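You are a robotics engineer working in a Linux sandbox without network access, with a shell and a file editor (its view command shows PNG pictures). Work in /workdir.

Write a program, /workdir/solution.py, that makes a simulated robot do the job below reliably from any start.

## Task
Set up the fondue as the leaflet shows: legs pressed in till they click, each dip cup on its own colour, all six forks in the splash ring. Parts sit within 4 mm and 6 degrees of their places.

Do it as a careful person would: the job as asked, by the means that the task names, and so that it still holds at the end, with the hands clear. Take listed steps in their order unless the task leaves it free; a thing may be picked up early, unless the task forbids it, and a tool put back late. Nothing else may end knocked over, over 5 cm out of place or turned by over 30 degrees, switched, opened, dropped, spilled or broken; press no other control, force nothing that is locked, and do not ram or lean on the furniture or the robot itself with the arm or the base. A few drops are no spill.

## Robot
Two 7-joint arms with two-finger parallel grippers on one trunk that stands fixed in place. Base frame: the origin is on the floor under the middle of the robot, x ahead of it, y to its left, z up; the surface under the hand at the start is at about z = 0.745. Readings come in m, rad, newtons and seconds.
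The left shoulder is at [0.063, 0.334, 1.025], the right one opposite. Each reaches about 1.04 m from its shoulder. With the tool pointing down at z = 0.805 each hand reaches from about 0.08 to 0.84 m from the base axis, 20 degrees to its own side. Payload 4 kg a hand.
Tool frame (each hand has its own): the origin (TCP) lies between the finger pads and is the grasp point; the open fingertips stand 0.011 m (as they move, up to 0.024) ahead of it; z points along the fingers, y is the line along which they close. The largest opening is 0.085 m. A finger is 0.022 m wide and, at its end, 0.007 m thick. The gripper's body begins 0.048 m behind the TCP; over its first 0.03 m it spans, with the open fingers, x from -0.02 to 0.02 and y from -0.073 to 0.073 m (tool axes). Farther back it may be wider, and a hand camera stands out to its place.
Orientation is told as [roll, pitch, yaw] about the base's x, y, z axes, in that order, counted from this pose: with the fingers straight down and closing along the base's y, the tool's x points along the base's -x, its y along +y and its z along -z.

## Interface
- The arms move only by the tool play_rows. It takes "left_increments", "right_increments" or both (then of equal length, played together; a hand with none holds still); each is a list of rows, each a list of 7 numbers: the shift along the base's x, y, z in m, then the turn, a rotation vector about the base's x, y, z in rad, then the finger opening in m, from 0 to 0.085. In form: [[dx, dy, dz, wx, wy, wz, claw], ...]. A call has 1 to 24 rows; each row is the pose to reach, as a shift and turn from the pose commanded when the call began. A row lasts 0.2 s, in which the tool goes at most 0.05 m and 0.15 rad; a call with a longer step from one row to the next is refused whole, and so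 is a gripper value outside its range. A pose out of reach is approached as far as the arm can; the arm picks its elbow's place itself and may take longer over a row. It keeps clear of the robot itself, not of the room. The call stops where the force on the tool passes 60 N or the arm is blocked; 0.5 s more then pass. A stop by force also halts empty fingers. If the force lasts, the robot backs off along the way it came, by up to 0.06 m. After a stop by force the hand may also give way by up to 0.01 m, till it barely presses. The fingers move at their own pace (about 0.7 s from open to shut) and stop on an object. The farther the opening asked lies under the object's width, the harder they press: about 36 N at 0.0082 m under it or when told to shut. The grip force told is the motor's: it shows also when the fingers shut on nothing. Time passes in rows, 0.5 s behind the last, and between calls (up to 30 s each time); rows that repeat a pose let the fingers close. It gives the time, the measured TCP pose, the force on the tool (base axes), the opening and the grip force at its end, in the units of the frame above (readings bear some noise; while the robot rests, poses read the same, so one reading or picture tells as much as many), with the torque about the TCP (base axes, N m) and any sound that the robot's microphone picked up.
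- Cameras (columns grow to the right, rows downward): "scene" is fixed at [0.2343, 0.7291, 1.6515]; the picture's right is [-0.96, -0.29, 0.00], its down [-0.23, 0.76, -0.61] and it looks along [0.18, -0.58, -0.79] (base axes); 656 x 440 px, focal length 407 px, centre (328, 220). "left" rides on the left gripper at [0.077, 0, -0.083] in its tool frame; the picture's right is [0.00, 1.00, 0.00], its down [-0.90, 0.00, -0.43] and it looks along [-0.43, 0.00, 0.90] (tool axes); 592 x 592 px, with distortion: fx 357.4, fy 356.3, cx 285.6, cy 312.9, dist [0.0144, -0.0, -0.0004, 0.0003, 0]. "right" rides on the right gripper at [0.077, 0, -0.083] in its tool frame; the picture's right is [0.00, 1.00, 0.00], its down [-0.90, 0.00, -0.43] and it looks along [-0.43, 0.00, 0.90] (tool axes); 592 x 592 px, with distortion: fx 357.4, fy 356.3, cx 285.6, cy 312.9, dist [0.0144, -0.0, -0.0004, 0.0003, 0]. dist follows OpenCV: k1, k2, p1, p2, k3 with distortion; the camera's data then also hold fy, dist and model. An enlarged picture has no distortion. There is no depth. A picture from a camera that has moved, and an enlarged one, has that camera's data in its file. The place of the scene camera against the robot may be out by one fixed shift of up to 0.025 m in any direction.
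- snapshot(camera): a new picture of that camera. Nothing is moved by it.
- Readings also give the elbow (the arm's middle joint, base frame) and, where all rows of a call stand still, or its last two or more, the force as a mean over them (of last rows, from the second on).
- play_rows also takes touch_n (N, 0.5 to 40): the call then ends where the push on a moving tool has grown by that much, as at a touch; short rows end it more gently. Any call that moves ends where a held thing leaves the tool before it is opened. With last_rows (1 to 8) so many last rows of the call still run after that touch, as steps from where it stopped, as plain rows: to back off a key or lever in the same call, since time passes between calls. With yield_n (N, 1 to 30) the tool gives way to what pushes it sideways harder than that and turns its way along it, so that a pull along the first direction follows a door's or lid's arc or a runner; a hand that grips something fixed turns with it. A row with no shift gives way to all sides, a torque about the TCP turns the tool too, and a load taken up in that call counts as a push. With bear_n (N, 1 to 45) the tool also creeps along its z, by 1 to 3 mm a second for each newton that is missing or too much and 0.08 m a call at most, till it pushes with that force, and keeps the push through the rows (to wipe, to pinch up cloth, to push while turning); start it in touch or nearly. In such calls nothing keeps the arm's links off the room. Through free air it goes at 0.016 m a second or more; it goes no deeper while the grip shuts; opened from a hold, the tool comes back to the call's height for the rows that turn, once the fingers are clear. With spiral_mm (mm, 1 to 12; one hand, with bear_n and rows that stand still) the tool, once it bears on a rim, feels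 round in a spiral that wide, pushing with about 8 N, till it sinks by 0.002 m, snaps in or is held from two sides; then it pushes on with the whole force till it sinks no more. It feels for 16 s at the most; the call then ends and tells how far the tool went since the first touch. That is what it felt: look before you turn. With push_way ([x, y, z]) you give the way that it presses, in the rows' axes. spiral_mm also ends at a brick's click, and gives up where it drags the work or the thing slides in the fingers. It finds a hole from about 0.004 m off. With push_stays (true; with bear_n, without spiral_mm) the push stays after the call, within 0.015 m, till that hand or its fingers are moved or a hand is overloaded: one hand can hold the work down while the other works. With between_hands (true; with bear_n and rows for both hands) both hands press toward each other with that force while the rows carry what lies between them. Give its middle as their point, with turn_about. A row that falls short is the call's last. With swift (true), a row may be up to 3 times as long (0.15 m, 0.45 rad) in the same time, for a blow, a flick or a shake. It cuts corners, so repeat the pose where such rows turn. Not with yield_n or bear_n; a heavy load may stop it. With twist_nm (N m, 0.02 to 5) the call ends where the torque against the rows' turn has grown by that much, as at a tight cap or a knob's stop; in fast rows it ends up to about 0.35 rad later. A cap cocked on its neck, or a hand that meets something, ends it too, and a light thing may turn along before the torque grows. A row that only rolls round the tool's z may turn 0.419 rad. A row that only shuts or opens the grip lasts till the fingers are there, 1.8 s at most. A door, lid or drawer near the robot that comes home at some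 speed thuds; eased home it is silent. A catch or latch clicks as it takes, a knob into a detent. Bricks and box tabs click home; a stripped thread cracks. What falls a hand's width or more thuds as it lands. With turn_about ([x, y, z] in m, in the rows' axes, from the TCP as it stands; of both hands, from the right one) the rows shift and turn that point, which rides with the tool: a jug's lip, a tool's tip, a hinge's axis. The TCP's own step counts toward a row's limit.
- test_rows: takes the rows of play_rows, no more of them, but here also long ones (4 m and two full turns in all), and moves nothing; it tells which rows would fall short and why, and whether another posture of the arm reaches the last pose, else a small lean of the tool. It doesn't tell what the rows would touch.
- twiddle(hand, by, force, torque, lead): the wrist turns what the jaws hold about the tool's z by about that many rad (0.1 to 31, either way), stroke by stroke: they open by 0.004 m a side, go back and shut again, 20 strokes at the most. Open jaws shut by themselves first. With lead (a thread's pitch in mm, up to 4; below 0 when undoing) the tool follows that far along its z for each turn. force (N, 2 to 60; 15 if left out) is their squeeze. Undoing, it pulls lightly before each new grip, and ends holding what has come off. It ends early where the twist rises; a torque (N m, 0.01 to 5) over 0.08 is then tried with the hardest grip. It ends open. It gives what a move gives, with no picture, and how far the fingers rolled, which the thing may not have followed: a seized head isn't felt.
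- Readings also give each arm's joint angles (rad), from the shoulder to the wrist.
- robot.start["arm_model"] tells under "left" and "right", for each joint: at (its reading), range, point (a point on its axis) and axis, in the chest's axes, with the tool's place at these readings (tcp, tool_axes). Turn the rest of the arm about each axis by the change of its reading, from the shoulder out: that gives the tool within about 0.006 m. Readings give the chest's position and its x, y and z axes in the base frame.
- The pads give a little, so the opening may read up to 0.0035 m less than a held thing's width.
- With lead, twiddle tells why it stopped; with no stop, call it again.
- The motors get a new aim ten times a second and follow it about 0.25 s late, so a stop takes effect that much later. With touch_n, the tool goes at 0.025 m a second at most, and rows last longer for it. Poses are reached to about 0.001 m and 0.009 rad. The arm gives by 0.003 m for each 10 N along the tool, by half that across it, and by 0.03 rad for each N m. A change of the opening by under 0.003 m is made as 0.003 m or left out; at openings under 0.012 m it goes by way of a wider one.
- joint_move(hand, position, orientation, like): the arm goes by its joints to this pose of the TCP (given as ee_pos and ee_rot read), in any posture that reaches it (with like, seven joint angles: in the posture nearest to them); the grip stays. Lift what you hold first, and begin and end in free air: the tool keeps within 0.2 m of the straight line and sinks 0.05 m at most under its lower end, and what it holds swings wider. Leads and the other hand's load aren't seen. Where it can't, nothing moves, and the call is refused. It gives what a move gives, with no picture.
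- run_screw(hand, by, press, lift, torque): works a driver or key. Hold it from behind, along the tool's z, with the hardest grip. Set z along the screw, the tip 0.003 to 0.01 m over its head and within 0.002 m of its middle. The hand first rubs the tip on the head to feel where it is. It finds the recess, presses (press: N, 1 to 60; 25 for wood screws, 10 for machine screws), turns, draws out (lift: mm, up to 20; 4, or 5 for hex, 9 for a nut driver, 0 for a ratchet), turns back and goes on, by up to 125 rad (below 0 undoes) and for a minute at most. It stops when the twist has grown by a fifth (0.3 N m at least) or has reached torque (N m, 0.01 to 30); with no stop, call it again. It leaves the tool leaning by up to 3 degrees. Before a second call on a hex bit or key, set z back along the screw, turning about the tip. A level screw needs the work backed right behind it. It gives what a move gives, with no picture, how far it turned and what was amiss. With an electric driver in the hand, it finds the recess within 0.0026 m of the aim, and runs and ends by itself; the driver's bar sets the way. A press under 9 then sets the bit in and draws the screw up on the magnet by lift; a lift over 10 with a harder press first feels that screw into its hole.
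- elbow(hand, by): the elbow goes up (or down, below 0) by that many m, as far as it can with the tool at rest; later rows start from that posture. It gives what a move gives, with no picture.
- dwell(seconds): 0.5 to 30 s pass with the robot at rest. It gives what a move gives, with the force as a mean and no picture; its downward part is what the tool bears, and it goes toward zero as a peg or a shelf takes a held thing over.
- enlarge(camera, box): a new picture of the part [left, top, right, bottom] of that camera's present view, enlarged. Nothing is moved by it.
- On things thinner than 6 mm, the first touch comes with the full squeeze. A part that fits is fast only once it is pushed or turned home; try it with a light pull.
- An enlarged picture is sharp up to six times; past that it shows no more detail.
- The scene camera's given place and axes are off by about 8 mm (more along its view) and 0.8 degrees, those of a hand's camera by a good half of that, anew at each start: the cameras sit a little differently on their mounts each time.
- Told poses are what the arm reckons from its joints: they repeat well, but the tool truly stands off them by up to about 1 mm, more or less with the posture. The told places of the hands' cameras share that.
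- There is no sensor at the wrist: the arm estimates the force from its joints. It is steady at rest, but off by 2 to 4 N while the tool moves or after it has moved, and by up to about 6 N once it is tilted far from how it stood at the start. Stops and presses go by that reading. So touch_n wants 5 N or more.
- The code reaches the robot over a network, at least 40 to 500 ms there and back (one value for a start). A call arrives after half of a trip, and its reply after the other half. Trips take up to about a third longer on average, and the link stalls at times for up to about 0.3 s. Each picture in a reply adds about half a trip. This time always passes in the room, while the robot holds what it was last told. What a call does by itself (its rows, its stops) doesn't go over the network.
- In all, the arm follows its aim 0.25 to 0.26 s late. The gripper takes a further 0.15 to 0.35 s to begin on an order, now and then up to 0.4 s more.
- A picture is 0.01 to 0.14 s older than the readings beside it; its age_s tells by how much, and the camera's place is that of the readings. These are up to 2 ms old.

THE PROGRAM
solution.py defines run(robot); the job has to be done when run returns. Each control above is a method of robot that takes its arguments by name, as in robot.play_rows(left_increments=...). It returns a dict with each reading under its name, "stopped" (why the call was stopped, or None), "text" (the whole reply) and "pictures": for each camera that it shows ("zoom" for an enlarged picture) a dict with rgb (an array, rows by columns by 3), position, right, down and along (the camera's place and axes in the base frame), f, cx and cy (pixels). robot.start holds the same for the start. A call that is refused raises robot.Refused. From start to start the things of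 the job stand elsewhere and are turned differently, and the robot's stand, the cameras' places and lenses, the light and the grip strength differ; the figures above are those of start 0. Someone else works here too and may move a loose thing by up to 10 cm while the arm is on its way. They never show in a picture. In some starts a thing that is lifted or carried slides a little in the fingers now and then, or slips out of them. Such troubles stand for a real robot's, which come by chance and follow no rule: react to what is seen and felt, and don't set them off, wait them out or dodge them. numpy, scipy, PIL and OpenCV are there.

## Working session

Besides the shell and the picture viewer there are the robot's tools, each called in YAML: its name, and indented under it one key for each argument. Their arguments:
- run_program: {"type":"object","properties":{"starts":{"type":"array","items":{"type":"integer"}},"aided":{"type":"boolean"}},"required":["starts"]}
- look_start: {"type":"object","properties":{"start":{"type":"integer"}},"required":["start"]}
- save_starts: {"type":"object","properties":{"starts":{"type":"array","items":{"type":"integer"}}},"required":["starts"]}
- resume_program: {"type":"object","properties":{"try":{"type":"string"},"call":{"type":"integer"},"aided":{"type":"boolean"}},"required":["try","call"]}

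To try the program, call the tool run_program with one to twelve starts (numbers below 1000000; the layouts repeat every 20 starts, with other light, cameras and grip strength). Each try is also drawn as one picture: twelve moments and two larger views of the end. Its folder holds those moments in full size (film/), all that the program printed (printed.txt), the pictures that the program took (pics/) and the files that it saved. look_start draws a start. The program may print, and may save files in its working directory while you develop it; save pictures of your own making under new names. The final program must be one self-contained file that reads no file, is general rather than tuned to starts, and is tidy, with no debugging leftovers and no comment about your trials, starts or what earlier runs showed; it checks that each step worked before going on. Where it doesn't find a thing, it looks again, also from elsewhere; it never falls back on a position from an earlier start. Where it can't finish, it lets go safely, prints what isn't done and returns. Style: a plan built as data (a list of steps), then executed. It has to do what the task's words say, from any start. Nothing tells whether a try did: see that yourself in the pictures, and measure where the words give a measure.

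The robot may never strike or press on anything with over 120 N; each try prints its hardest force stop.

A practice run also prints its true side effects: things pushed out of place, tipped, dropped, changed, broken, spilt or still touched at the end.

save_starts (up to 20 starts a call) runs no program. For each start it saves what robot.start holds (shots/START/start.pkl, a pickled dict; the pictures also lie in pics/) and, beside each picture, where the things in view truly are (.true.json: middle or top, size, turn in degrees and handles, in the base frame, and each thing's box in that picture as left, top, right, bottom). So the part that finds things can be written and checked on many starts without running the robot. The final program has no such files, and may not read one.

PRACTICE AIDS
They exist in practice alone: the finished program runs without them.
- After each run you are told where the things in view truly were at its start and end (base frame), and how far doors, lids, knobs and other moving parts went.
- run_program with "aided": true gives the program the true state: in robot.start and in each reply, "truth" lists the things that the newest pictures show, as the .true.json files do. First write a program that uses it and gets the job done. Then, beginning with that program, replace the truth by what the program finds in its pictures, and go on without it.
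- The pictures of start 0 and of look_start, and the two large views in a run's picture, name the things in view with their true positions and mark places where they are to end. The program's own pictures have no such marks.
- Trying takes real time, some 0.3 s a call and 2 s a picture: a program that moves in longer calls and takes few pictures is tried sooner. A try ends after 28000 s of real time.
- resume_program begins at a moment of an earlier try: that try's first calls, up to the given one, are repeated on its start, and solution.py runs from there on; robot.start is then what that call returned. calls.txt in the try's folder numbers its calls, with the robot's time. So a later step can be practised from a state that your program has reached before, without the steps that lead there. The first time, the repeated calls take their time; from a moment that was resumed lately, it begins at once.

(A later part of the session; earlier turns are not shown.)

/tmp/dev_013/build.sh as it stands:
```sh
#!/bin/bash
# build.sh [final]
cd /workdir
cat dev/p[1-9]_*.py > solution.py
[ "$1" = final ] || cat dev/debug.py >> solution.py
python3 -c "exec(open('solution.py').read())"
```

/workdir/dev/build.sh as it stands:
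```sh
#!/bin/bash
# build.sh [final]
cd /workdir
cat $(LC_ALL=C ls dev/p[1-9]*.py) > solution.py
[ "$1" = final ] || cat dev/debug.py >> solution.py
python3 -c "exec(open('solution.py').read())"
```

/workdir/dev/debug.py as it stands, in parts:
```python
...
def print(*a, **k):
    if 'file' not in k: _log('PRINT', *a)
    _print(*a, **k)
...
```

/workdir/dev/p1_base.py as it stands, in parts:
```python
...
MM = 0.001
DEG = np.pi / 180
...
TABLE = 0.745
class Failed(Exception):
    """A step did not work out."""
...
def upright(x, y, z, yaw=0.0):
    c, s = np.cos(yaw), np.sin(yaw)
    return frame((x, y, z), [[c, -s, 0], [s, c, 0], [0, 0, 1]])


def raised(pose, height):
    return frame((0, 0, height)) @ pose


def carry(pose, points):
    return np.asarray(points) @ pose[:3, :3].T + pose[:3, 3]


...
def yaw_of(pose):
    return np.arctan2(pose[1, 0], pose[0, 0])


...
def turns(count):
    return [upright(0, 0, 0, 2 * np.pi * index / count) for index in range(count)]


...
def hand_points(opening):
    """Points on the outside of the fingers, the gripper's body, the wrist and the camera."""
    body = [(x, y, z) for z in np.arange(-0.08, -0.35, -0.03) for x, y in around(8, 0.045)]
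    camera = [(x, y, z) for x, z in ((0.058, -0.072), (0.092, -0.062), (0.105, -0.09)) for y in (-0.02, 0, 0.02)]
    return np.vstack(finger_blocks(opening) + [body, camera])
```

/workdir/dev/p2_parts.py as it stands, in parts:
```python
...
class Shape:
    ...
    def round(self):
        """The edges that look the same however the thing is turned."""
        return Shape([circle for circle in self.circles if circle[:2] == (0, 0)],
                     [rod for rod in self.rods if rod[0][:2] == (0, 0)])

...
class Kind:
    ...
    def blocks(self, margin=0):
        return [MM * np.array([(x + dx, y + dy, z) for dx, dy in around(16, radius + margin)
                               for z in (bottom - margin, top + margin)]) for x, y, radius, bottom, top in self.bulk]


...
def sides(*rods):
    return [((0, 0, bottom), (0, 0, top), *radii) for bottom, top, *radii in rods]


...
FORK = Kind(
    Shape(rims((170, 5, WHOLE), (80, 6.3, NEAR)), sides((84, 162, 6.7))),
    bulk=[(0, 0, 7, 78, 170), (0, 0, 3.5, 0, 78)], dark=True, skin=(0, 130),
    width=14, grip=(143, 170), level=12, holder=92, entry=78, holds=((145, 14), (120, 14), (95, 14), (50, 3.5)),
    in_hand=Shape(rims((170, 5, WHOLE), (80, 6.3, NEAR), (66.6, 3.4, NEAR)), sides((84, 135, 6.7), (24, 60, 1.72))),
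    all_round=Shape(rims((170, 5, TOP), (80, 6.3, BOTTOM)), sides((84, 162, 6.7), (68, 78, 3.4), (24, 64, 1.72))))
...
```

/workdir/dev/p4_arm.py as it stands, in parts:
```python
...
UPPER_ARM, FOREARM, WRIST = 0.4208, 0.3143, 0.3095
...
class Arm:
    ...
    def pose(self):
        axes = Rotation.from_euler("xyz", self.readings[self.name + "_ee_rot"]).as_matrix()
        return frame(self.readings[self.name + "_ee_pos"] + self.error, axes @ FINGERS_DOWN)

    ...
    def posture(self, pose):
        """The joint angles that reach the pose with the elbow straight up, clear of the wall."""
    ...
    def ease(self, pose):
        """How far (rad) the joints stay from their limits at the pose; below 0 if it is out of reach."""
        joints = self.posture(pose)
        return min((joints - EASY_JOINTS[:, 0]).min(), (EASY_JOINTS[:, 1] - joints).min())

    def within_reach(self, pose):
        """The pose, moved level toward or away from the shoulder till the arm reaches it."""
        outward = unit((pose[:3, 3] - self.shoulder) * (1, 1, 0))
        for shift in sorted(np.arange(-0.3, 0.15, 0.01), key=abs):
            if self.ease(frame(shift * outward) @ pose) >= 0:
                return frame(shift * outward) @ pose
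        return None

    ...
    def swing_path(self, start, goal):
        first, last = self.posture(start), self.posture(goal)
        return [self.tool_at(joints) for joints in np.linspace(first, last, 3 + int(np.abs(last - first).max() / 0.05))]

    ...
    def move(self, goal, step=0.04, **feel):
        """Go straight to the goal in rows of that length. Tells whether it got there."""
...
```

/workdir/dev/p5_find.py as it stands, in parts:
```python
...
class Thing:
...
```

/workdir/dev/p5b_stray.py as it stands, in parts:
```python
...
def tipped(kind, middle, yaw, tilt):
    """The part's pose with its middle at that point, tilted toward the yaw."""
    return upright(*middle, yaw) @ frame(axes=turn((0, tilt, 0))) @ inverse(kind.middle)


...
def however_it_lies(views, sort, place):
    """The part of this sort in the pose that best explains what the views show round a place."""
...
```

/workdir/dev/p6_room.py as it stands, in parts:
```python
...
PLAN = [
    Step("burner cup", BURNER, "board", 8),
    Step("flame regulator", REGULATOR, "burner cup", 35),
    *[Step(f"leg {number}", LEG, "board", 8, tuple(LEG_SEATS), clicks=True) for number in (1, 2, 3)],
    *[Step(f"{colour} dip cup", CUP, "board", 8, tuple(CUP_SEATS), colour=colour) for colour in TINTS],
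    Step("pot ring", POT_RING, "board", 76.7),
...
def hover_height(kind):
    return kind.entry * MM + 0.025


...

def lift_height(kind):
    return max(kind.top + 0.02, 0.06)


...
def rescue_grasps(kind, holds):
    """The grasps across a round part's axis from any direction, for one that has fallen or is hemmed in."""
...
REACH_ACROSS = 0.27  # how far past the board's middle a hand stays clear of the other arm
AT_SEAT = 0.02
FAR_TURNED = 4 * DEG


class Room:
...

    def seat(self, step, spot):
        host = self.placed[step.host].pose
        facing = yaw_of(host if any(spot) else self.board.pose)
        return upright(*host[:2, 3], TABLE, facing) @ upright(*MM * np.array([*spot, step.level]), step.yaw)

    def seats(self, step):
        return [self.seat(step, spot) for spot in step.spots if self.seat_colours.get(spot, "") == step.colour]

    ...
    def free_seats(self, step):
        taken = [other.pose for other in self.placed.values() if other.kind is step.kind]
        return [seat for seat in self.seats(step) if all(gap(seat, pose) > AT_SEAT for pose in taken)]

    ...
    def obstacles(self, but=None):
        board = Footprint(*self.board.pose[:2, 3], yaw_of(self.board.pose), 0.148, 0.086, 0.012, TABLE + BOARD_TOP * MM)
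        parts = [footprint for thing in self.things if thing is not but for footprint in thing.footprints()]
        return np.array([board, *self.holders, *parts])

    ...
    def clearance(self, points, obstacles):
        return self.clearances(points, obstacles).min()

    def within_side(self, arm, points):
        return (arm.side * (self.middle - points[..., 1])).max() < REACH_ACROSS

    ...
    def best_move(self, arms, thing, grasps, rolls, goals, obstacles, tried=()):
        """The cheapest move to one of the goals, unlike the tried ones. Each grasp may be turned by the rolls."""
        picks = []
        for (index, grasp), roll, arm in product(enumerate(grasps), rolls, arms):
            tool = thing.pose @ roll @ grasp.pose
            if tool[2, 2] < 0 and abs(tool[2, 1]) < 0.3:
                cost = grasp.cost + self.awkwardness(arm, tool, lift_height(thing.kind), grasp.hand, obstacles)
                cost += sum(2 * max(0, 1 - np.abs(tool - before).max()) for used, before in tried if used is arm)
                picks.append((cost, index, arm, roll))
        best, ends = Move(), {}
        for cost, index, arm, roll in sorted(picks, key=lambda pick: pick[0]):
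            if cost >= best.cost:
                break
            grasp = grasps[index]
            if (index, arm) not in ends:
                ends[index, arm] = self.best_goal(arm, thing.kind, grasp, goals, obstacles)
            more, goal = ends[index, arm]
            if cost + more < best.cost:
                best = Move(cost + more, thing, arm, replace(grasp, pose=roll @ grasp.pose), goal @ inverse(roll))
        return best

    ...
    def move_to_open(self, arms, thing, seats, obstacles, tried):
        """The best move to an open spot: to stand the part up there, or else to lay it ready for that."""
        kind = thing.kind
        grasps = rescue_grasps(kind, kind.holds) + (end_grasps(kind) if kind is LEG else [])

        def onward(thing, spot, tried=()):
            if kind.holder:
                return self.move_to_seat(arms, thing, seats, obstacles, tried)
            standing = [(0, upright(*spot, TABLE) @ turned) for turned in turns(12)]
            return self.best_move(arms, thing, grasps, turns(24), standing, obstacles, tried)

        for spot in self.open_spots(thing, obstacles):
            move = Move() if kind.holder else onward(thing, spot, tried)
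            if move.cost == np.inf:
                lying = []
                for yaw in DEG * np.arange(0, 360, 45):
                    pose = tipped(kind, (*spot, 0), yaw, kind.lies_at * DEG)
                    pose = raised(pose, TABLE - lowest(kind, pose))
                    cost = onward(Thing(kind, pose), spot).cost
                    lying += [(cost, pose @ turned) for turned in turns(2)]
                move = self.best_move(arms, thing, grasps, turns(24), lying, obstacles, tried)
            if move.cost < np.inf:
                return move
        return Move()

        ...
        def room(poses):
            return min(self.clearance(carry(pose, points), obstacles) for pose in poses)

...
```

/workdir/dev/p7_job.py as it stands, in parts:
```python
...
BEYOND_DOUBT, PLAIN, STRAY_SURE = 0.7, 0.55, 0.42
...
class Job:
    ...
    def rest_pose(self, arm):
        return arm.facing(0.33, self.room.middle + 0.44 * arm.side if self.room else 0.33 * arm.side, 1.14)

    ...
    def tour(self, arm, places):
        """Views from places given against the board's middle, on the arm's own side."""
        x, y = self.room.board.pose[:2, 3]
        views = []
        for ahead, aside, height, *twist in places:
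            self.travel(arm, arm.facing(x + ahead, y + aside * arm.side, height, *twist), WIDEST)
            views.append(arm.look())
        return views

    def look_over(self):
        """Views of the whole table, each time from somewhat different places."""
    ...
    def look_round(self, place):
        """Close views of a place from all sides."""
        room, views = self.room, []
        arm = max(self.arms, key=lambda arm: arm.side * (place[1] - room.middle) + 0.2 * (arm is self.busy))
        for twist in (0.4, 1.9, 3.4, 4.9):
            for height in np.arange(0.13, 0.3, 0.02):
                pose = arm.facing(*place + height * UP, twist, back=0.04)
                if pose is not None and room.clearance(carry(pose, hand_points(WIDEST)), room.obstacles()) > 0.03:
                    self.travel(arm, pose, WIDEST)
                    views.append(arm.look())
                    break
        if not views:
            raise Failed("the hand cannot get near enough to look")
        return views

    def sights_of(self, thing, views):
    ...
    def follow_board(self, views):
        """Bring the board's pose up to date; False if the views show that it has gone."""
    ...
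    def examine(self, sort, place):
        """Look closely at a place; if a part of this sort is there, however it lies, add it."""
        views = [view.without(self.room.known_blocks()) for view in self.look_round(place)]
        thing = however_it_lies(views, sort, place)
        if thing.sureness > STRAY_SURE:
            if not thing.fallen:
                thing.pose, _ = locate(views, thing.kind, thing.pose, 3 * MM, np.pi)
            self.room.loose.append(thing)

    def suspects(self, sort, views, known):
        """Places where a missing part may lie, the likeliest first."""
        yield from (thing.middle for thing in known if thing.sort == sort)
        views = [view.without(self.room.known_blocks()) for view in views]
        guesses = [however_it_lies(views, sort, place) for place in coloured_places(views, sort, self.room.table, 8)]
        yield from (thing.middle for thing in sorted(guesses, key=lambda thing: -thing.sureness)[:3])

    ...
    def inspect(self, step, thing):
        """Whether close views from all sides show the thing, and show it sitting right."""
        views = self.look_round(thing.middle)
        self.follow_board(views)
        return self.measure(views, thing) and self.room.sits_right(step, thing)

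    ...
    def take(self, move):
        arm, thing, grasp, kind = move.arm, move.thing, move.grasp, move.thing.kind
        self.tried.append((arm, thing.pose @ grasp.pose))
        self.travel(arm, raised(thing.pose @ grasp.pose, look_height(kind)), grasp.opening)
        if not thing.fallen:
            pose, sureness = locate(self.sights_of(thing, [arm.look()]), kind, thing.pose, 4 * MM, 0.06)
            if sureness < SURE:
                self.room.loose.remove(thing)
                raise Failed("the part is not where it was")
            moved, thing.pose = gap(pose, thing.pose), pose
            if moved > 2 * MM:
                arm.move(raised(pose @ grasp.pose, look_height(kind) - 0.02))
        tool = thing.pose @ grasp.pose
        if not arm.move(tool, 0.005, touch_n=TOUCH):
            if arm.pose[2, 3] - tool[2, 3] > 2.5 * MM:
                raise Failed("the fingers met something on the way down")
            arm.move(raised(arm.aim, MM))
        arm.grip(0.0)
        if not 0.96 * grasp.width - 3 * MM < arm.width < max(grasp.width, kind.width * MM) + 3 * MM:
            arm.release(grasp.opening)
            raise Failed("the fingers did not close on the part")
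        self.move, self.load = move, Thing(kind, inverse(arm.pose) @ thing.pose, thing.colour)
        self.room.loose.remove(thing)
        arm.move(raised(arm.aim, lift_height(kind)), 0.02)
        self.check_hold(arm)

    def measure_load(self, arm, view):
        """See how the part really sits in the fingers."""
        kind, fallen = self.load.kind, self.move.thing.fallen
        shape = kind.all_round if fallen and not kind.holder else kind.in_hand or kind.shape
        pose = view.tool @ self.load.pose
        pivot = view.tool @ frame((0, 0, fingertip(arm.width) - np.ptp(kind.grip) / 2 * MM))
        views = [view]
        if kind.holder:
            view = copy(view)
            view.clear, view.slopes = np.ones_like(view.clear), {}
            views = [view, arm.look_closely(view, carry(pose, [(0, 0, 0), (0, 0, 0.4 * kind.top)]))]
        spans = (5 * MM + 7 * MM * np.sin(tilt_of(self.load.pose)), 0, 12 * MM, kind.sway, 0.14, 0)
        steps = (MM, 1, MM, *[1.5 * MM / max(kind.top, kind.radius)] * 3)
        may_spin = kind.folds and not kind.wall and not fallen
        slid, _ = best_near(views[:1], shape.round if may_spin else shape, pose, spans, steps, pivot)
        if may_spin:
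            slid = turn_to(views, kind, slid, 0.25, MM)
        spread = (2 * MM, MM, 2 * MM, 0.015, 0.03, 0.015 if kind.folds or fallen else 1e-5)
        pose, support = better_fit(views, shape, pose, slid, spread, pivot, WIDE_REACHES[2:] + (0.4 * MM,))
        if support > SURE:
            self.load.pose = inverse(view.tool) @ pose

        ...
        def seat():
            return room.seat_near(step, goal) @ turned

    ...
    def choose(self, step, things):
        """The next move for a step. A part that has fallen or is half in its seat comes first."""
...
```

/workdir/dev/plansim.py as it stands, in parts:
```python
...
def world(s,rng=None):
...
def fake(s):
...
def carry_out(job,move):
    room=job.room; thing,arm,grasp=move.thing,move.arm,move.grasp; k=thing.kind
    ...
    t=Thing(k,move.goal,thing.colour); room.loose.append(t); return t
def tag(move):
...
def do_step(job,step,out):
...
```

```bash
cd /workdir && cp -r dev keep/dev_021 && cat dev/sub.py dev/fallsim.py
```

```text
def sub(f, a, b):
    f = '/workdir/dev/' + f; s = open(f).read(); assert s.count(a) == 1, (f, a, s.count(a))
    open(f, 'w').write(s.replace(a, b))
"""Offline: can the planner bring back parts that lie anywhere near where they were taken?"""
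import sys,copy as _c
exec(open('dev/plansim.py').read().replace("if __name__=='__main__':","if 0:"))
def fall(room,thing,rng):
    k=thing.kind; obs=room.obstacles(but=thing)
    for _ in range(200):
        p=thing.pose[:2,3]+rng.normal(0,.07,2)
        tilt=k.lies_at if k.holder or (k is not REGULATOR and rng.random()<.6) else 180
        pose=tipped(k,(*p,0),rng.uniform(0,2*np.pi),tilt*DEG); pose=raised(pose,TABLE-lowest(k,pose))
        t=Thing(k,pose,thing.colour); pts=np.vstack([np.linspace(b[::2],b[1::2],8).reshape(-1,3) for b in t.blocks()])
        if room.clearance(pts,obs)>0 and pts[:,0].min()>room.table[0]+.04: return t,room.clearance(pts*(1,1,0)+(0,0,TABLE),obs)
    return None,0
res=Counter()
for s in map(int,sys.argv[2:]):
    rng=np.random.default_rng(s); job=fake(s); room=job.room=world(s); out=[]; t0=time.time()
    for a in job.arms: a.aim=job.rest_pose(a)
    for step in PLAN:
        things=[t for t in room.loose if t.sort==step.sort]
        if not things: room.placed[step.name]=Thing(step.kind,room.free_seats(step)[0]); continue
        if step.kind.all_round and any(w in step.name for w in sys.argv[1].split(',')):
            keep=(list(room.loose),dict(room.placed),[a.aim for a in job.arms],job.busy)
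            thing=job.choose(step,things).thing; t,c=fall(room,thing,rng); room.loose.remove(thing); room.loose.append(t); o=[]; t1=time.time()
            try:
                for _ in range(4):
                    move=job.choose(step,[t]); t=carry_out(job,move); o.append(tag(move))
                    if move.to_seat: break
                else: raise Failed('loops')
                res[step.name[:3] if step.kind is not CUP else 'cup','ok']+=1
                out.append(step.name[:2]+':'+'+'.join(o)+'[%.0fs]'%(time.time()-t1))
            except Failed as e:
                res[step.name[:3] if step.kind is not CUP else 'cup','FAIL']+=1; job.load=None
                out.append(f'\n    FAIL {step.name} {o} {e} at {t.middle*1e3} tilt {tilt_of(t.pose)/DEG:.0f} yaw {yaw_of(t.pose)/DEG:.0f} clear {c*1e3:.0f} board {room.board.pose[:2,3]*1e3} [{time.time()-t1:.0f}s]\n   ')
            room.loose,room.placed,aims,job.busy=keep
            for a,aim in zip(job.arms,aims): a.aim=aim
        do_step(job,step,[])
    print(s,'%.0fs'%(time.time()-t0),*out,flush=True)
print(sorted(res.items()))
```

```bash
cd /workdir && nproc && cat dev/plansim.py && (timeout 550 python3 dev/fallsim.py fork 0 1 2 3 4 5 > /tmp/f_old.txt 2>&1; tail -40 /tmp/f_old.txt | cut -c1-220)
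```

```text
2
"""Offline: plan and route the whole job on the true layouts, with a robot that does as told."""
import pickle,time,json,sys,glob
for f in sorted(glob.glob('dev/p[1-9]*.py')): exec(open(f).read())
np.set_printoptions(suppress=True,precision=2,linewidth=200)
KN={'burner cup':BURNER,'flame regulator':REGULATOR,'pot ring':POT_RING,'fondue pot':POT,'splash ring':SPLASH_RING,'fondue fork':FORK}
def world(s,rng=None):
    T={}
    for f in glob.glob(f'shots/{s}/pics/*.true.json'):
        for t in json.load(open(f))['things']: T[t['name'],tuple(t['centre'])]=t
    T=list(T.values()); b=[t for t in T if t['name']=='fondue board'][0]
    room=Room(upright(*b['centre'][:2],TABLE,b['yaw']*DEG)); x,y=b['centre'][:2]
    room.seat_colours=dict(zip(CUP_SEATS,TINTS))
    for t in T:
        k=CUP if 'dip cup' in t['name'] else KN.get(t['name'])
        if k:
            p=upright(*t['centre'][:2],TABLE+k.level*MM,t['yaw']*DEG)@upright(-.04 if k is POT else 0,-.0125 if k is POT_RING else 0,0)
            room.loose.append(Thing(k,p,t['name'].split()[0] if k is CUP else ''))
    for i in range(3): room.loose.append(Thing(LEG,upright(x+.13+.05*i,y+.235,TABLE+.004)))
    room.leaflet=upright(max([x+.275]+[t.pose[0,3]+.04 for t in room.loose if t.kind is CUP and abs(t.pose[1,3]-y)<.2]),y+.02,TABLE)
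    room.note_holders()
    return room
def fake(s):
    class R: start=pickle.load(open(f'shots/{s}/start.pkl','rb'))
    job=Job(R)
    for a in job.arms:
        def go(goal,*r,a=a,**k):
            if a.ease(goal)<-.12: print('   !!reach',a.name,goal[:3,3],a.posture(goal))
            a.aim=goal; return True
        a.move=a.swing=go
        a.grip=lambda o,a=a: job.readings.update({a.name+'_gripper_width':min(o,WIDEST)})
    job.check_hold=lambda arm:None
    return job
def carry_out(job,move):
    room=job.room; thing,arm,grasp=move.thing,move.arm,move.grasp; k=thing.kind
    job.travel(arm,raised(thing.pose@grasp.pose,look_height(k)),grasp.opening); arm.grip(grasp.width); arm.move(raised(thing.pose@grasp.pose,lift_height(k)))
    room.loose.remove(thing); job.load=Thing(k,inverse(grasp.pose)); job.move=move
    job.travel(arm,raised(move.goal,hover_height(k))@grasp.pose); job.load=None; arm.grip(grasp.opening); arm.move(raised(move.goal@grasp.pose,look_height(k)))
    t=Thing(k,move.goal,thing.colour); room.loose.append(t); return t
def tag(move):
    a,b=move.thing.pose@move.grasp.pose,move.goal@move.grasp.pose
    return f"{move.arm.name[0]}{np.arccos(min(1,-a[2,2]))/DEG:.0f}"+(f">{np.arccos(min(1,-b[2,2]))/DEG:.0f}" if move.thing.fallen else '')+('' if move.to_seat else 'OPEN')+(f"({move.cost:.0f})" if move.cost>4 else '')
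def do_step(job,step,out):
    room=job.room
    for _ in range(4):
        move=job.choose(step,[t for t in room.loose if t.sort==step.sort]); t=carry_out(job,move)
        out.append(f"{step.name[:2]}:"+tag(move))
        if move.to_seat: return room.settle(step,t)
    raise Failed('loops')
if __name__=='__main__':
  for s in map(int,sys.argv[1:]):
    job=fake(s); room=job.room=world(s); out=[]; t0=time.time()
    for a in job.arms: a.aim=job.rest_pose(a)
    for step in PLAN:
        try:
            if not any(t.sort==step.sort for t in room.loose): out.append(step.name+' unseen'); room.placed[step.name]=Thing(step.kind,room.free_seats(step)[0]); continue
            do_step(job,step,out)
        except Failed as e:
            out.append(f'[{step.name} FAILED {e} load={bool(job.load)}]'); job.load=None; room.placed[step.name]=Thing(step.kind,room.free_seats(step)[0])
    print(s,'%.0fs'%(time.time()-t0),*out,flush=True)
0 10s fo:r0>0OPEN(6)+r45>45[1s] fo:r0>0OPEN(5)+r45>45[1s] fo:r0>0OPEN(5)+r45>45[1s] 
    FAIL fork 4 [] no grasp reaches the part at [ 617.21 -179.31  751.3 ] tilt 90 yaw 141 clear 17 board [397.   9.] [1s]
    fo:r0>0OPEN(7)+r45>45(5)[1s] 
    FAIL fork 6 [] no grasp reaches the part at [ 626.72 -355.89  751.3 ] tilt 90 yaw 19 clear 15 board [397.   9.] [1s]
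   
1 11s fo:r0>0OPEN(19)+r45>45(11)[1s] fo:l0>0OPEN(12)+r45>45(7)[1s] fo:r0>0OPEN(14)+r45>45(11)[1s] fo:r0>0OPEN(17)+r45>45[1s] fo:r0>0OPEN(8)+r45>45(7)[1s] 
    FAIL fork 6 [] no grasp reaches the part at [ 524.17 -290.76  751.3 ] tilt 90 yaw -148 clear 0 board [378. 148.] [1s]
   
2 11s fo:r0>0OPEN(10)+r45>45[1s] fo:r0>0OPEN(6)+r45>45[1s] fo:r0>0OPEN(6)+r45>45[1s] fo:r0>0OPEN(4)+r45>45[1s] 
    FAIL fork 5 [] no grasp reaches the part at [ 528.36 -315.09  751.3 ] tilt 90 yaw 176 clear 28 board [481.  89.] [1s]
    
    FAIL fork 6 [] no grasp reaches the part at [ 603.37 -304.95  751.3 ] tilt 90 yaw -138 clear 0 board [481.  89.] [1s]
   
3 11s fo:r0>0OPEN(5)+r45>45[1s] 
    FAIL fork 2 [] no grasp reaches the part at [ 826.61 -170.19  751.3 ] tilt 90 yaw -174 clear 37 board [444.  78.] [1s]
    fo:r45>45OPEN(17)+r45>45(5)[1s] fo:r0>0OPEN+r45>45[1s] fo:r0>0OPEN(5)+r45>45[1s] fo:r0>0OPEN+r45>45[1s]
4 11s fo:r0>0OPEN(11)+r45>45(6)[1s] fo:r0>0OPEN(10)+r45>45(8)[1s] fo:r0>0OPEN(7)+r45>45[1s] 
    FAIL fork 4 [] no grasp reaches the part at [ 451.56 -215.69  751.3 ] tilt 90 yaw 81 clear 27 board [459. 100.] [1s]
    fo:r0>0OPEN(5)+r45>45[1s] fo:r0>0OPEN(9)+r45>45(8)[1s]
5 10s fo:r0>0OPEN(6)+r45>45[1s] fo:r0>0OPEN(8)+r45>45(5)[1s] fo:r0>0OPEN(5)+r45>45[1s] 
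    FAIL fork 4 [] no grasp reaches the part at [496.95 -89.02 751.3 ] tilt 90 yaw 114 clear 28 board [397. 142.] [2s]
    fo:r0>0OPEN(4)+r45>45[1s] fo:r0>0OPEN(8)+r45>45(4)[1s]
[(('for', 'FAIL'), 8), (('for', 'ok'), 28)]
```

```bash
cd /workdir && cat > /tmp/e.py <<'E'
import sys; sys.path.insert(0,'dev'); from sub import sub
sub('p7_job.py','may_spin = kind.folds and not kind.wall and not fallen','may_spin = kind.folds and not fallen')
sub('p7_job.py','''        if not views:
            raise Failed("the hand cannot get near enough to look")
        return views
''','''        return views
''')
sub('p7_job.py','"""Close views of a place from all sides."""','"""Close views of a place from all the sides that the hand can get to."""')
sub('p7_job.py','''        thing = however_it_lies(views, sort, place)
        if thing.sureness > STRAY_SURE:
''','''        thing = however_it_lies(views, sort, place) if views else None
        if thing and thing.sureness > STRAY_SURE:
''')
sub('p7_job.py','''        views = self.look_round(thing.middle)
        self.follow_board(views)
''','''        views = self.look_round(thing.middle) or self.look_over()
        self.follow_board(views)
''')
sub('p7_job.py','key=lambda thing: -thing.sureness)[:3])','key=lambda thing: -thing.sureness)[:4])')
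sub('p6_room.py','''    def seat(self, step, spot):
        host = self.placed[step.host].pose
        facing = yaw_of(host if any(spot) else self.board.pose)
        return upright(*host[:2, 3], TABLE, facing) @ upright(*MM * np.array([*spot, step.level]), step.yaw)
''','''    def seat(self, step, spot):
        """Where a part goes. The play in the stack on the board's middle is used to keep it centred."""
        host, board = self.placed[step.host].pose, self.board.pose
        centring = 0 if any(spot) else np.clip((board - host)[:2, 3] / 2, -PLAY, PLAY)
        base = upright(*host[:2, 3] + centring, TABLE, yaw_of(host if any(spot) else board))
        return base @ upright(*MM * np.array([*spot, step.level]), step.yaw)
''')
sub('p6_room.py','AT_SEAT = 0.02\n','AT_SEAT = 0.02\nPLAY = 0.6 * MM\n')
sub('p6_room.py','move = self.best_move(arms, thing, grasps, turns(24), lying, obstacles, tried)','move = self.best_move(arms, thing, grasps, turns(72), lying, obstacles, tried)')
E
python3 /tmp/e.py && dev/build.sh && (timeout 550 python3 dev/fallsim.py fork 0 1 2 3 4 5 > /tmp/f_new.txt 2>&1; tail -40 /tmp/f_new.txt | cut -c1-200)
```

```text
0 13s fo:r0>0OPEN(6)+r45>45[1s] fo:r0>0OPEN(5)+r45>45[1s] fo:r0>0OPEN(5)+r45>45[1s] 
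    FAIL fork 4 [] no grasp reaches the part at [ 617.21 -179.31  751.3 ] tilt 90 yaw 141 clear 17 board [397.   9.] [2s]
    fo:r0>0OPEN(7)+r45>45(5)[1s] 
    FAIL fork 6 [] no grasp reaches the part at [ 626.72 -355.89  751.3 ] tilt 90 yaw 19 clear 15 board [397.   9.] [2s]
   
1 14s fo:r0>0OPEN(19)+r45>45(11)[1s] fo:l0>0OPEN(12)+r45>45(7)[1s] fo:r0>0OPEN(14)+r45>45(11)[1s] fo:r0>0OPEN(17)+r45>45[1s] fo:r0>0OPEN(8)+r45>45(7)[1s] 
    FAIL fork 6 [] no grasp reaches the part at [ 524.17 -290.76  751.3 ] tilt 90 yaw -148 clear 0 board [378. 148.] [2s]
   
2 16s fo:r0>0OPEN(10)+r45>45[1s] fo:r0>0OPEN(6)+r45>45[1s] fo:r0>0OPEN(6)+r45>45[2s] fo:r0>0OPEN(4)+r45>45[2s] 
    FAIL fork 5 [] no grasp reaches the part at [ 528.36 -315.09  751.3 ] tilt 90 yaw 176 clear 28 board [481.  89.] [3s]
    
    FAIL fork 6 [] no grasp reaches the part at [ 603.37 -304.95  751.3 ] tilt 90 yaw -138 clear 0 board [481.  89.] [2s]
   
3 13s fo:r0>0OPEN(5)+r45>45[1s] 
    FAIL fork 2 [] no grasp reaches the part at [ 826.61 -170.19  751.3 ] tilt 90 yaw -174 clear 37 board [444.  78.] [2s]
    fo:r45>45OPEN(17)+r45>45(5)[2s] fo:r0>0OPEN+r45>45[1s] fo:r0>0OPEN(5)+r45>45[1s] fo:r0>0OPEN+r45>45[1s]
4 13s fo:r0>0OPEN(11)+r45>45(6)[1s] fo:r0>0OPEN(10)+r45>45(8)[1s] fo:r0>0OPEN(7)+r45>45[1s] 
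    FAIL fork 4 [] no grasp reaches the part at [ 451.56 -215.69  751.3 ] tilt 90 yaw 81 clear 27 board [459. 100.] [2s]
    fo:r0>0OPEN(5)+r45>45[1s] fo:r0>0OPEN(9)+r45>45(8)[1s]
5 13s fo:r0>0OPEN(6)+r45>45[1s] fo:r0>0OPEN(8)+r45>45(5)[1s] fo:r0>0OPEN(5)+r45>45[1s] 
    FAIL fork 4 [] no grasp reaches the part at [496.95 -89.02 751.3 ] tilt 90 yaw 114 clear 28 board [397. 142.] [2s]
    fo:r0>0OPEN(4)+r45>45[1s] fo:r0>0OPEN(8)+r45>45(4)[1s]
[(('for', 'FAIL'), 8), (('for', 'ok'), 28)]
```

```bash
cd /workdir && grep -E 'leaflet' runs/021_start12/log.txt | cut -c1-120; cat > /tmp/t2.py <<'E'
import sys
exec(open('dev/plansim.py').read().replace("if __name__=='__main__':","if 0:"))
job=fake(12); room=job.room=world(12); room.leaflet=upright(*map(float,sys.argv[1:3]),TABLE,float(sys.argv[3])*DEG)
for a in job.arms: a.aim=job.rest_pose(a)
for step in PLAN[:-1]:
    if not any(t.sort==step.sort for t in room.loose): room.placed[step.name]=Thing(step.kind,room.free_seats(step)[0],step.colour); continue
    do_step(job,step,[])
room.loose=[]
t=Thing(FORK,tipped(FORK,np.array([696.4,14.3,751.5])*MM,132*DEG,90*DEG)); 
print(t.pose[:3,3]); room.loose.append(t)
try:
    for _ in range(3):
        m=job.choose(PLAN[-1],[t]); print(tag(m),m.cost,m.grasp.width,(t.pose@m.grasp.pose)); t=carry_out(job,m)
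        if m.to_seat: break
except Failed as e: print(e)
E
python3 /tmp/t2.py $(grep -E 'leaflet' runs/021_start12/log.txt | sed -E 's/.*\[ *([-0-9.]+) +([-0-9.]+).*yaw ([-0-9.]+).*/\1e-3 \2e-3 \3/')
```

```text
  56.3 c31 leaflet [830.2 138.1 745. ] yaw 0.2 tilt 0.0 0.94 1.2s
[ 0.78 -0.08  0.75]
no grasp reaches the part
```

```bash
cd /workdir && cat >> /tmp/t2.py <<'E'
obs=room.obstacles(but=t); out=[]
for g in rescue_grasps(FORK,FORK.holds):
  for roll in turns(72):
    tool=t.pose@roll@g.pose
    if tool[2,2]<-.45 and abs(tool[2,1])<.3:
      pts=carry(tool,g.hand); low=pts[:,2].min()-TABLE
      if low<MM: continue
      for arm in job.arms:
        e=min(arm.ease(tool),arm.ease(raised(tool,lift_height(FORK))))
        c=room.clearance(pts,obs[obs[:,-1]>pts[:,2].min()-.7*MM])
        out.append((min(e,c*20),arm.name,round(arm.ease(tool),2),round(e,2),round(c*1e3,1),room.within_side(arm,carry(tool,[(0,0,0),(0,0,-WRIST)])),g.width,tool[:3,3]*1e3,tool[:3,2],arm.posture(tool)))
for o in sorted(out,key=lambda o:-o[0])[:14]: print(*o[1:])
E
python3 /tmp/t2.py 830.2e-3 138.1e-3 0.2
```

```text
[ 0.78 -0.08  0.75]
no grasp reaches the part
left 0.39 -0.15 -1.3 True 0.014 [682.35  29.91 770.79] [ 0.  0. -1.] [0.45 1.2  0.   0.69 0.   1.26 0.39]
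left 0.39 -0.15 1.6 True 0.014 [682.35  29.91 770.79] [ 0.  0. -1.] [0.45 1.2  0.   0.69 0.   1.26 0.39]
right 0.1 -0.3 -1.3 True 0.014 [682.35  29.91 770.79] [ 0.  0. -1.] [ 0.52  1.33  0.    0.4  -0.    1.42 -1.36]
right 0.1 -0.3 1.6 True 0.014 [682.35  29.91 770.79] [ 0.  0. -1.] [ 0.52  1.33  0.    0.4  -0.    1.42 -1.36]
right -0.3 -0.3 6.5 True 0.014 [695.5   15.3  771.15] [-0.47  0.53 -0.71] [ 0.23  1.61  0.    0.   -0.71  1.89 -1.17]
right -0.3 -0.3 9.2 True 0.014 [695.5   15.3  771.15] [-0.47  0.53 -0.71] [ 0.23  1.61  0.    0.   -0.71  1.89 -1.17]
right -0.3 -0.3 6.5 True 0.014 [695.5   15.3  771.15] [-0.47  0.53 -0.71] [ 0.23  1.61  0.    0.   -0.71  1.89  1.97]
right -0.3 -0.3 9.2 True 0.014 [695.5   15.3  771.15] [-0.47  0.53 -0.71] [ 0.23  1.61  0.    0.   -0.71  1.89  1.97]
left 0.16 -0.3 9.1 True 0.014 [699.08  11.33 770.79] [ 0.  0. -1.] [0.46 1.3  0.   0.46 0.   1.38 0.38]
right 0.01 -0.3 9.1 True 0.014 [699.08  11.33 770.79] [ 0.  0. -1.] [ 0.49  1.36  0.    0.31 -0.    1.47 -1.33]
left 0.16 -0.3 8.9 True 0.014 [699.08  11.33 770.79] [ 0.  0. -1.] [0.46 1.3  0.   0.46 0.   1.38 0.38]
right 0.01 -0.3 8.9 True 0.014 [699.08  11.33 770.79] [ 0.  0. -1.] [ 0.49  1.36  0.    0.31 -0.    1.47 -1.33]
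right -0.3 -0.3 17.9 True 0.014 [712.22  -3.27 771.15] [-0.47  0.53 -0.71] [ 0.2   1.61  0.    0.   -0.7   1.9  -1.15]
right -0.3 -0.3 17.9 True 0.014 [712.22  -3.27 771.15] [-0.47  0.53 -0.71] [ 0.2   1.61  0.    0.   -0.7   1.9  -1.15]
```

```bash
cd /workdir && cat > /tmp/e.py <<'E'
import sys; sys.path.insert(0,'dev'); from sub import sub
sub('p6_room.py','''def lift_height(kind):
    return max(kind.top + 0.02, 0.06)
''','''def lift_height(thing):
    return 0.08 if thing.fallen else max(thing.kind.top + 0.02, 0.06)
''')
sub('p6_room.py','lift_height(thing.kind)','lift_height(thing)')
sub('p7_job.py','lift_height(kind)','lift_height(thing)')
sub('plansim.py','lift_height(k)','lift_height(thing)')
E
python3 /tmp/e.py && dev/build.sh && sed -i '/^obs=room/,$d' /tmp/t2.py && python3 /tmp/t2.py 830.2e-3 138.1e-3 0.2; (timeout 280 python3 dev/fallsim.py fork 0 1 2 3 4 5 6 7 8 9 > /tmp/f_a.txt 2>&1 & timeout 280 python3 dev/fallsim.py fork 10 11 12 13 14 15 16 17 18 19 > /tmp/f_b.txt 2>&1; wait; grep -h -E 'FAIL|reach' /tmp/f_a.txt /tmp/f_b.txt | cut -c1-150)
```

```text
[ 0.78 -0.08  0.75]
l0>0OPEN(14) 13.793789478010552 0.014 [[ 0.67 -0.74  0.    0.68]
 [-0.74 -0.67  0.    0.03]
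 [ 0.    0.   -1.    0.77]
 [ 0.    0.    0.    1.  ]]
r45>45 2.747864262686021 0.014 [[-0.5   0.71  0.5   0.45]
 [ 0.5   0.71 -0.5  -0.19]
 [-0.71  0.   -0.71  0.77]
 [ 0.    0.    0.    1.  ]]
    FAIL fork 4 [] no grasp reaches the part at [ 617.21 -179.31  751.3 ] tilt 90 yaw 141 clear 17 board [397.   9.] [3s]
    FAIL fork 6 [] no grasp reaches the part at [ 626.72 -355.89  751.3 ] tilt 90 yaw 19 clear 15 board [397.   9.] [2s]
    FAIL fork 6 [] no grasp reaches the part at [ 524.17 -290.76  751.3 ] tilt 90 yaw -148 clear 0 board [378. 148.] [2s]
    FAIL fork 5 [] no grasp reaches the part at [ 528.36 -315.09  751.3 ] tilt 90 yaw 176 clear 28 board [481.  89.] [2s]
    FAIL fork 6 [] no grasp reaches the part at [ 603.37 -304.95  751.3 ] tilt 90 yaw -138 clear 0 board [481.  89.] [3s]
    FAIL fork 2 [] no grasp reaches the part at [ 826.61 -170.19  751.3 ] tilt 90 yaw -174 clear 37 board [444.  78.] [2s]
    FAIL fork 4 [] no grasp reaches the part at [ 451.56 -215.69  751.3 ] tilt 90 yaw 81 clear 27 board [459. 100.] [3s]
    FAIL fork 4 [] no grasp reaches the part at [496.95 -89.02 751.3 ] tilt 90 yaw 114 clear 28 board [397. 142.] [2s]
    FAIL fork 2 ['r0>0OPEN(9)'] there is no free way for the hand at [482.  261.  751.3] tilt 90 yaw 90 clear 45 board [482. -59.] [1s]
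    FAIL fork 5 [] no grasp reaches the part at [ 413.25 -381.67  751.3 ] tilt 90 yaw -93 clear 43 board [482. -59.] [2s]
    FAIL fork 1 [] no grasp reaches the part at [ 421.32 -284.56  751.3 ] tilt 90 yaw 115 clear 31 board [375.  15.] [3s]
    FAIL fork 3 [] no grasp reaches the part at [ 595.46 -230.28  751.3 ] tilt 90 yaw 93 clear 17 board [375.  15.] [2s]
[(('for', 'FAIL'), 12), (('for', 'ok'), 48)]
    FAIL fork 4 [] no grasp reaches the part at [ 670.13 -197.    751.3 ] tilt 90 yaw -35 clear 8 board [470.  36.] [2s]
    FAIL fork 5 [] no grasp reaches the part at [ 740.84 -153.51  751.3 ] tilt 90 yaw -111 clear 3 board [559.  60.] [2s]
    FAIL fork 6 [] no grasp reaches the part at [ 746.69 -272.65  751.3 ] tilt 90 yaw -110 clear 26 board [559.  60.] [2s]
    FAIL fork 5 [] no grasp reaches the part at [ 616.   -268.38  751.3 ] tilt 90 yaw -23 clear 4 board [460.  80.] [2s]
    FAIL fork 1 [] no grasp reaches the part at [497.15 -52.18 751.3 ] tilt 90 yaw -4 clear 10 board [410. 130.] [3s]
    FAIL fork 6 [] no grasp reaches the part at [ 558.56 -218.82  751.3 ] tilt 90 yaw -116 clear 4 board [410. 130.] [2s]
    FAIL fork 4 ['l45>45OPEN(15)'] there is no free way for the hand at [481.  395.  751.3] tilt 90 yaw 90 clear 19 board [441.  35.] [2s]
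    FAIL fork 4 [] no grasp reaches the part at [ 473.8 -167.9  751.3] tilt 90 yaw 78 clear 26 board [432. 118.] [2s]
    FAIL fork 6 [] no grasp reaches the part at [ 770.46 -154.12  751.3 ] tilt 90 yaw -45 clear 5 board [432. 118.] [2s]
[(('for', 'FAIL'), 9), (('for', 'ok'), 51)]
```

```bash
cd /workdir && grep -B1 'no free way' /tmp/f_a.txt /tmp/f_b.txt | cut -c1-80; cat > /tmp/t3.py <<'E'
import sys,traceback
src=open('dev/fallsim.py').read().replace("job.load=None\n","job.load=None; ('free way' in str(e)) and (traceback.print_exc(),print(tag(move),move.thing.pose@move.grasp.pose,move.goal@move.grasp.pose,move.arm.aim,move.arm.posture(move.arm.aim),move.arm.posture(move.goal@move.grasp.pose)))\n")
exec(src)
E
python3 /tmp/t3.py fork 6 7 2>&1 | tail -40 | cut -c1-200
```

```text
/tmp/f_a.txt-7 12s fo:r0>0OPEN(7)+l45>45[1s] 
/tmp/f_a.txt:    FAIL fork 2 ['r0>0OPEN(9)'] there is no free way for the hand a
--
/tmp/f_b.txt-17 14s fo:r0>0OPEN(4)+r45>45[2s] fo:r0>0OPEN(5)+r45>45[1s] fo:r0>0O
/tmp/f_b.txt:    FAIL fork 4 ['l45>45OPEN(15)'] there is no free way for the han
6 12s fo:l0>0OPEN+l45>45[1s] fo:l0>0OPEN+l45>45[1s] fo:r0>0OPEN(8)+r45>45[1s] fo:r0>0OPEN(4)+r45>45[1s] fo:r0>0OPEN(5)+r45>45(4)[1s] fo:r0>0OPEN(18)+r45>45(9)[1s]
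Traceback (most recent call last):
  File "<string>", line 25, in <module>
  File "<string>", line 37, in carry_out
  File "<string>", line 38, in travel
  File "<string>", line 329, in route
Failed: there is no free way for the hand
l45>45 [[-0.   -1.   -0.    0.48]
 [-0.71  0.   -0.71  0.3 ]
 [ 0.71  0.   -0.71  0.77]
 [ 0.    0.    0.    1.  ]] [[-0.67  0.33  0.67  0.46]
 [ 0.23  0.95 -0.23 -0.1 ]
 [-0.71  0.   -0.71  1.01]
 [ 0.    0.    0.    1.  ]] [[-0.   -1.   -0.    0.48]
 [-0.71  0.   -0.71  0.3 ]
 [ 0.71  0.   -0.71  0.85]
 [ 0.    0.    0.    1.  ]] [-0.42  0.76  0.    1.8  -0.79  1.13  2.55] [1.07 0.38 0.   1.84 1.09 0.57 1.55]
7 12s fo:r0>0OPEN(7)+l45>45[1s] 
    FAIL fork 2 ['r0>0OPEN(9)'] there is no free way for the hand at [482.  261.  751.3] tilt 90 yaw 90 clear 45 board [482. -59.] [1s]
    fo:r0>0OPEN(5)+r45>45[1s] fo:r0>0OPEN+r45>45[1s] 
    FAIL fork 5 [] no grasp reaches the part at [ 413.25 -381.67  751.3 ] tilt 90 yaw -93 clear 43 board [482. -59.] [2s]
    fo:r45>45[0s]
[(('for', 'FAIL'), 2), (('for', 'ok'), 10)]
```

```bash
cd /workdir && cat > /tmp/t3.py <<'E'
import sys,traceback
def dbg(job,move):
    arm=move.arm; room=job.room; goal=raised(move.goal,hover_height(FORK))@move.grasp.pose
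    points=np.vstack([hand_points(.014),*Thing(FORK,inverse(move.grasp.pose)).blocks()]); obstacles=room.obstacles()
    rm=lambda poses:min(room.clearance(carry(p,points),obstacles) for p in poses)
    for level in TABLE+np.arange(.1,.36,.02):
        ends=(arm.aim,goal); raw=[raised(e,max(0,level-carry(e,points)[:,2].min())) for e in ends]; tops=[arm.within_reach(r) for r in raw]
        print('%.2f'%(level-TABLE),[arm.posture(r) for r in raw],[t if t is None else t[:3,3] for t in tops], all(t is not None for t in tops) and '%.3f'%rm(arm.swing_path(*tops)))
src=open('dev/fallsim.py').read().replace("job.load=None\n","job.load=None; ('free way' in str(e)) and dbg(job,move)\n")
exec(src)
E
python3 /tmp/t3.py fork 7 17 2>&1 | grep '^0\.' | sed 's/array//g; s/  */ /g' | cut -c1-200
```

```text
0.10 [([-0.42, 0.71, 0. , 1.79, -0.78, 1.17, 2.51]), ([1.07, 0.26, 0. , 1.64, 0.76, 0.77, 1.96])] [([0.48, 0.3 , 0.87]), ([ 0.46, -0.1 , 1.11])] -0.024
0.12 [([-0.42, 0.68, 0. , 1.78, -0.76, 1.2 , 2.47]), ([1.07, 0.26, 0. , 1.64, 0.76, 0.77, 1.96])] [([0.48, 0.3 , 0.89]), ([ 0.46, -0.1 , 1.11])] -0.023
0.14 [([-0.42, 0.64, 0. , 1.76, -0.75, 1.24, 2.43]), ([1.07, 0.26, 0. , 1.64, 0.76, 0.77, 1.96])] [([0.48, 0.3 , 0.91]), ([ 0.46, -0.1 , 1.11])] -0.023
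0.16 [([-0.42, 0.6 , 0. , 1.74, -0.74, 1.28, 2.4 ]), ([1.07, 0.26, 0. , 1.64, 0.76, 0.77, 1.96])] [([0.48, 0.3 , 0.93]), ([ 0.46, -0.1 , 1.11])] -0.022
0.18 [([-0.42, 0.57, 0. , 1.72, -0.73, 1.32, 2.36]), ([1.07, 0.26, 0. , 1.64, 0.76, 0.77, 1.96])] [([0.48, 0.3 , 0.95]), ([ 0.46, -0.1 , 1.11])] -0.019
0.20 [([-0.42, 0.54, 0. , 1.7 , -0.72, 1.36, 2.32]), ([1.07, 0.26, 0. , 1.64, 0.76, 0.77, 1.96])] [([0.48, 0.3 , 0.97]), ([ 0.46, -0.1 , 1.11])] -0.019
0.22 [([-0.42, 0.51, 0. , 1.67, -0.71, 1.4 , 2.29]), ([1.07, 0.25, 0. , 1.59, 0.72, 0.81, 2.02])] [([0.48, 0.3 , 0.99]), ([ 0.46, -0.1 , 1.13])] -0.006
0.24 [([-0.42, 0.49, 0. , 1.64, -0.71, 1.44, 2.25]), ([1.07, 0.24, 0. , 1.54, 0.69, 0.85, 2.07])] [([0.48, 0.3 , 1.01]), ([ 0.46, -0.1 , 1.15])] -0.005
0.26 [([-0.42, 0.46, 0. , 1.61, -0.7 , 1.49, 2.21]), ([1.07, 0.23, 0. , 1.49, 0.66, 0.9 , 2.12])] [([0.48, 0.3 , 1.03]), ([ 0.46, -0.1 , 1.17])] -0.006
0.28 [([-0.42, 0.44, 0. , 1.58, -0.7 , 1.53, 2.17]), ([1.07, 0.22, 0. , 1.43, 0.63, 0.95, 2.17])] [([0.48, 0.3 , 1.05]), ([ 0.46, -0.1 , 1.19])] -0.002
0.30 [([-0.42, 0.42, 0. , 1.54, -0.7 , 1.57, 2.14]), ([1.07, 0.22, 0. , 1.37, 0.6 , 1. , 2.21])] [([0.48, 0.3 , 1.07]), ([ 0.46, -0.1 , 1.21])] -0.002
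0.32 [([-0.42, 0.4 , 0. , 1.5 , -0.7 , 1.62, 2.1 ]), ([1.07, 0.22, 0. , 1.31, 0.58, 1.06, 2.25])] [([0.48, 0.3 , 1.09]), ([ 0.46, -0.1 , 1.23])] -0.004
0.34 [([-0.42, 0.39, 0. , 1.45, -0.7 , 1.66, 2.06]), ([1.07, 0.22, 0. , 1.24, 0.56, 1.11, 2.29])] [([0.48, 0.3 , 1.11]), ([ 0.46, -0.1 , 1.25])] 0.004
0.10 [([-0.66, 0.82, 0. , 1.53, -0.61, 1.38, -0.61]), ([ 1.21, 0.34, 0. , 1.53, 0.82, 1.32, -1.74])] [([0.48, 0.44, 0.87]), ([ 0.42, -0.02, 1.11])] -0.025
0.12 [([-0.66, 0.79, 0. , 1.52, -0.6 , 1.42, -0.64]), ([ 1.21, 0.34, 0. , 1.53, 0.82, 1.32, -1.74])] [([0.48, 0.44, 0.89]), ([ 0.42, -0.02, 1.11])] -0.024
0.14 [([-0.66, 0.76, 0. , 1.5 , -0.6 , 1.45, -0.66]), ([ 1.21, 0.34, 0. , 1.53, 0.82, 1.32, -1.74])] [([0.48, 0.44, 0.91]), ([ 0.42, -0.02, 1.11])] -0.024
0.16 [([-0.66, 0.73, 0. , 1.49, -0.6 , 1.49, -0.69]), ([ 1.21, 0.34, 0. , 1.53, 0.82, 1.32, -1.74])] [([0.48, 0.44, 0.93]), ([ 0.42, -0.02, 1.11])] -0.022
0.18 [([-0.66, 0.7 , 0. , 1.47, -0.59, 1.53, -0.72]), ([ 1.21, 0.34, 0. , 1.53, 0.82, 1.32, -1.74])] [([0.48, 0.44, 0.95]), ([ 0.42, -0.02, 1.11])] -0.020
0.20 [([-0.66, 0.67, 0. , 1.44, -0.59, 1.57, -0.74]), ([ 1.21, 0.34, 0. , 1.53, 0.82, 1.32, -1.74])] [([0.48, 0.44, 0.97]), ([ 0.42, -0.02, 1.11])] -0.018
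0.22 [([-0.66, 0.65, 0. , 1.41, -0.6 , 1.61, -0.77]), ([ 1.21, 0.32, 0. , 1.49, 0.81, 1.36, -1.7 ])] [([0.48, 0.44, 0.99]), ([ 0.42, -0.02, 1.13])] -0.008
0.24 [([-0.66, 0.63, 0. , 1.38, -0.6 , 1.66, -0.8 ]), ([ 1.21, 0.31, 0. , 1.44, 0.8 , 1.4 , -1.66])] [([0.48, 0.44, 1.01]), ([ 0.42, -0.02, 1.15])] -0.006
0.26 [([-0.66, 0.61, 0. , 1.35, -0.6 , 1.7 , -0.83]), ([ 1.21, 0.31, 0. , 1.39, 0.79, 1.44, -1.61])] [([0.48, 0.44, 1.03]), ([ 0.42, -0.02, 1.17])] -0.004
0.28 [([-0.66, 0.59, 0. , 1.31, -0.6 , 1.75, -0.86]), ([ 1.21, 0.3 , 0. , 1.33, 0.79, 1.48, -1.57])] [([0.48, 0.44, 1.05]), ([ 0.42, -0.02, 1.19])] -0.004
0.30 [([-0.66, 0.58, 0. , 1.27, -0.61, 1.79, -0.89]), ([ 1.21, 0.3 , 0. , 1.27, 0.78, 1.53, -1.52])] [([0.48, 0.44, 1.07]), ([ 0.42, -0.02, 1.21])] -0.007
0.32 [([-0.66, 0.56, 0. , 1.23, -0.62, 1.84, -0.93]), ([ 1.21, 0.3 , 0. , 1.2 , 0.78, 1.58, -1.48])] [([0.48, 0.44, 1.09]), ([ 0.42, -0.02, 1.23])] -0.005
0.34 [([-0.66, 0.55, 0. , 1.18, -0.63, 1.88, -0.96]), ([ 1.21, 0.31, 0. , 1.13, 0.78, 1.62, -1.43])] [([0.48, 0.44, 1.11]), ([ 0.42, -0.02, 1.25])] 0.001
```

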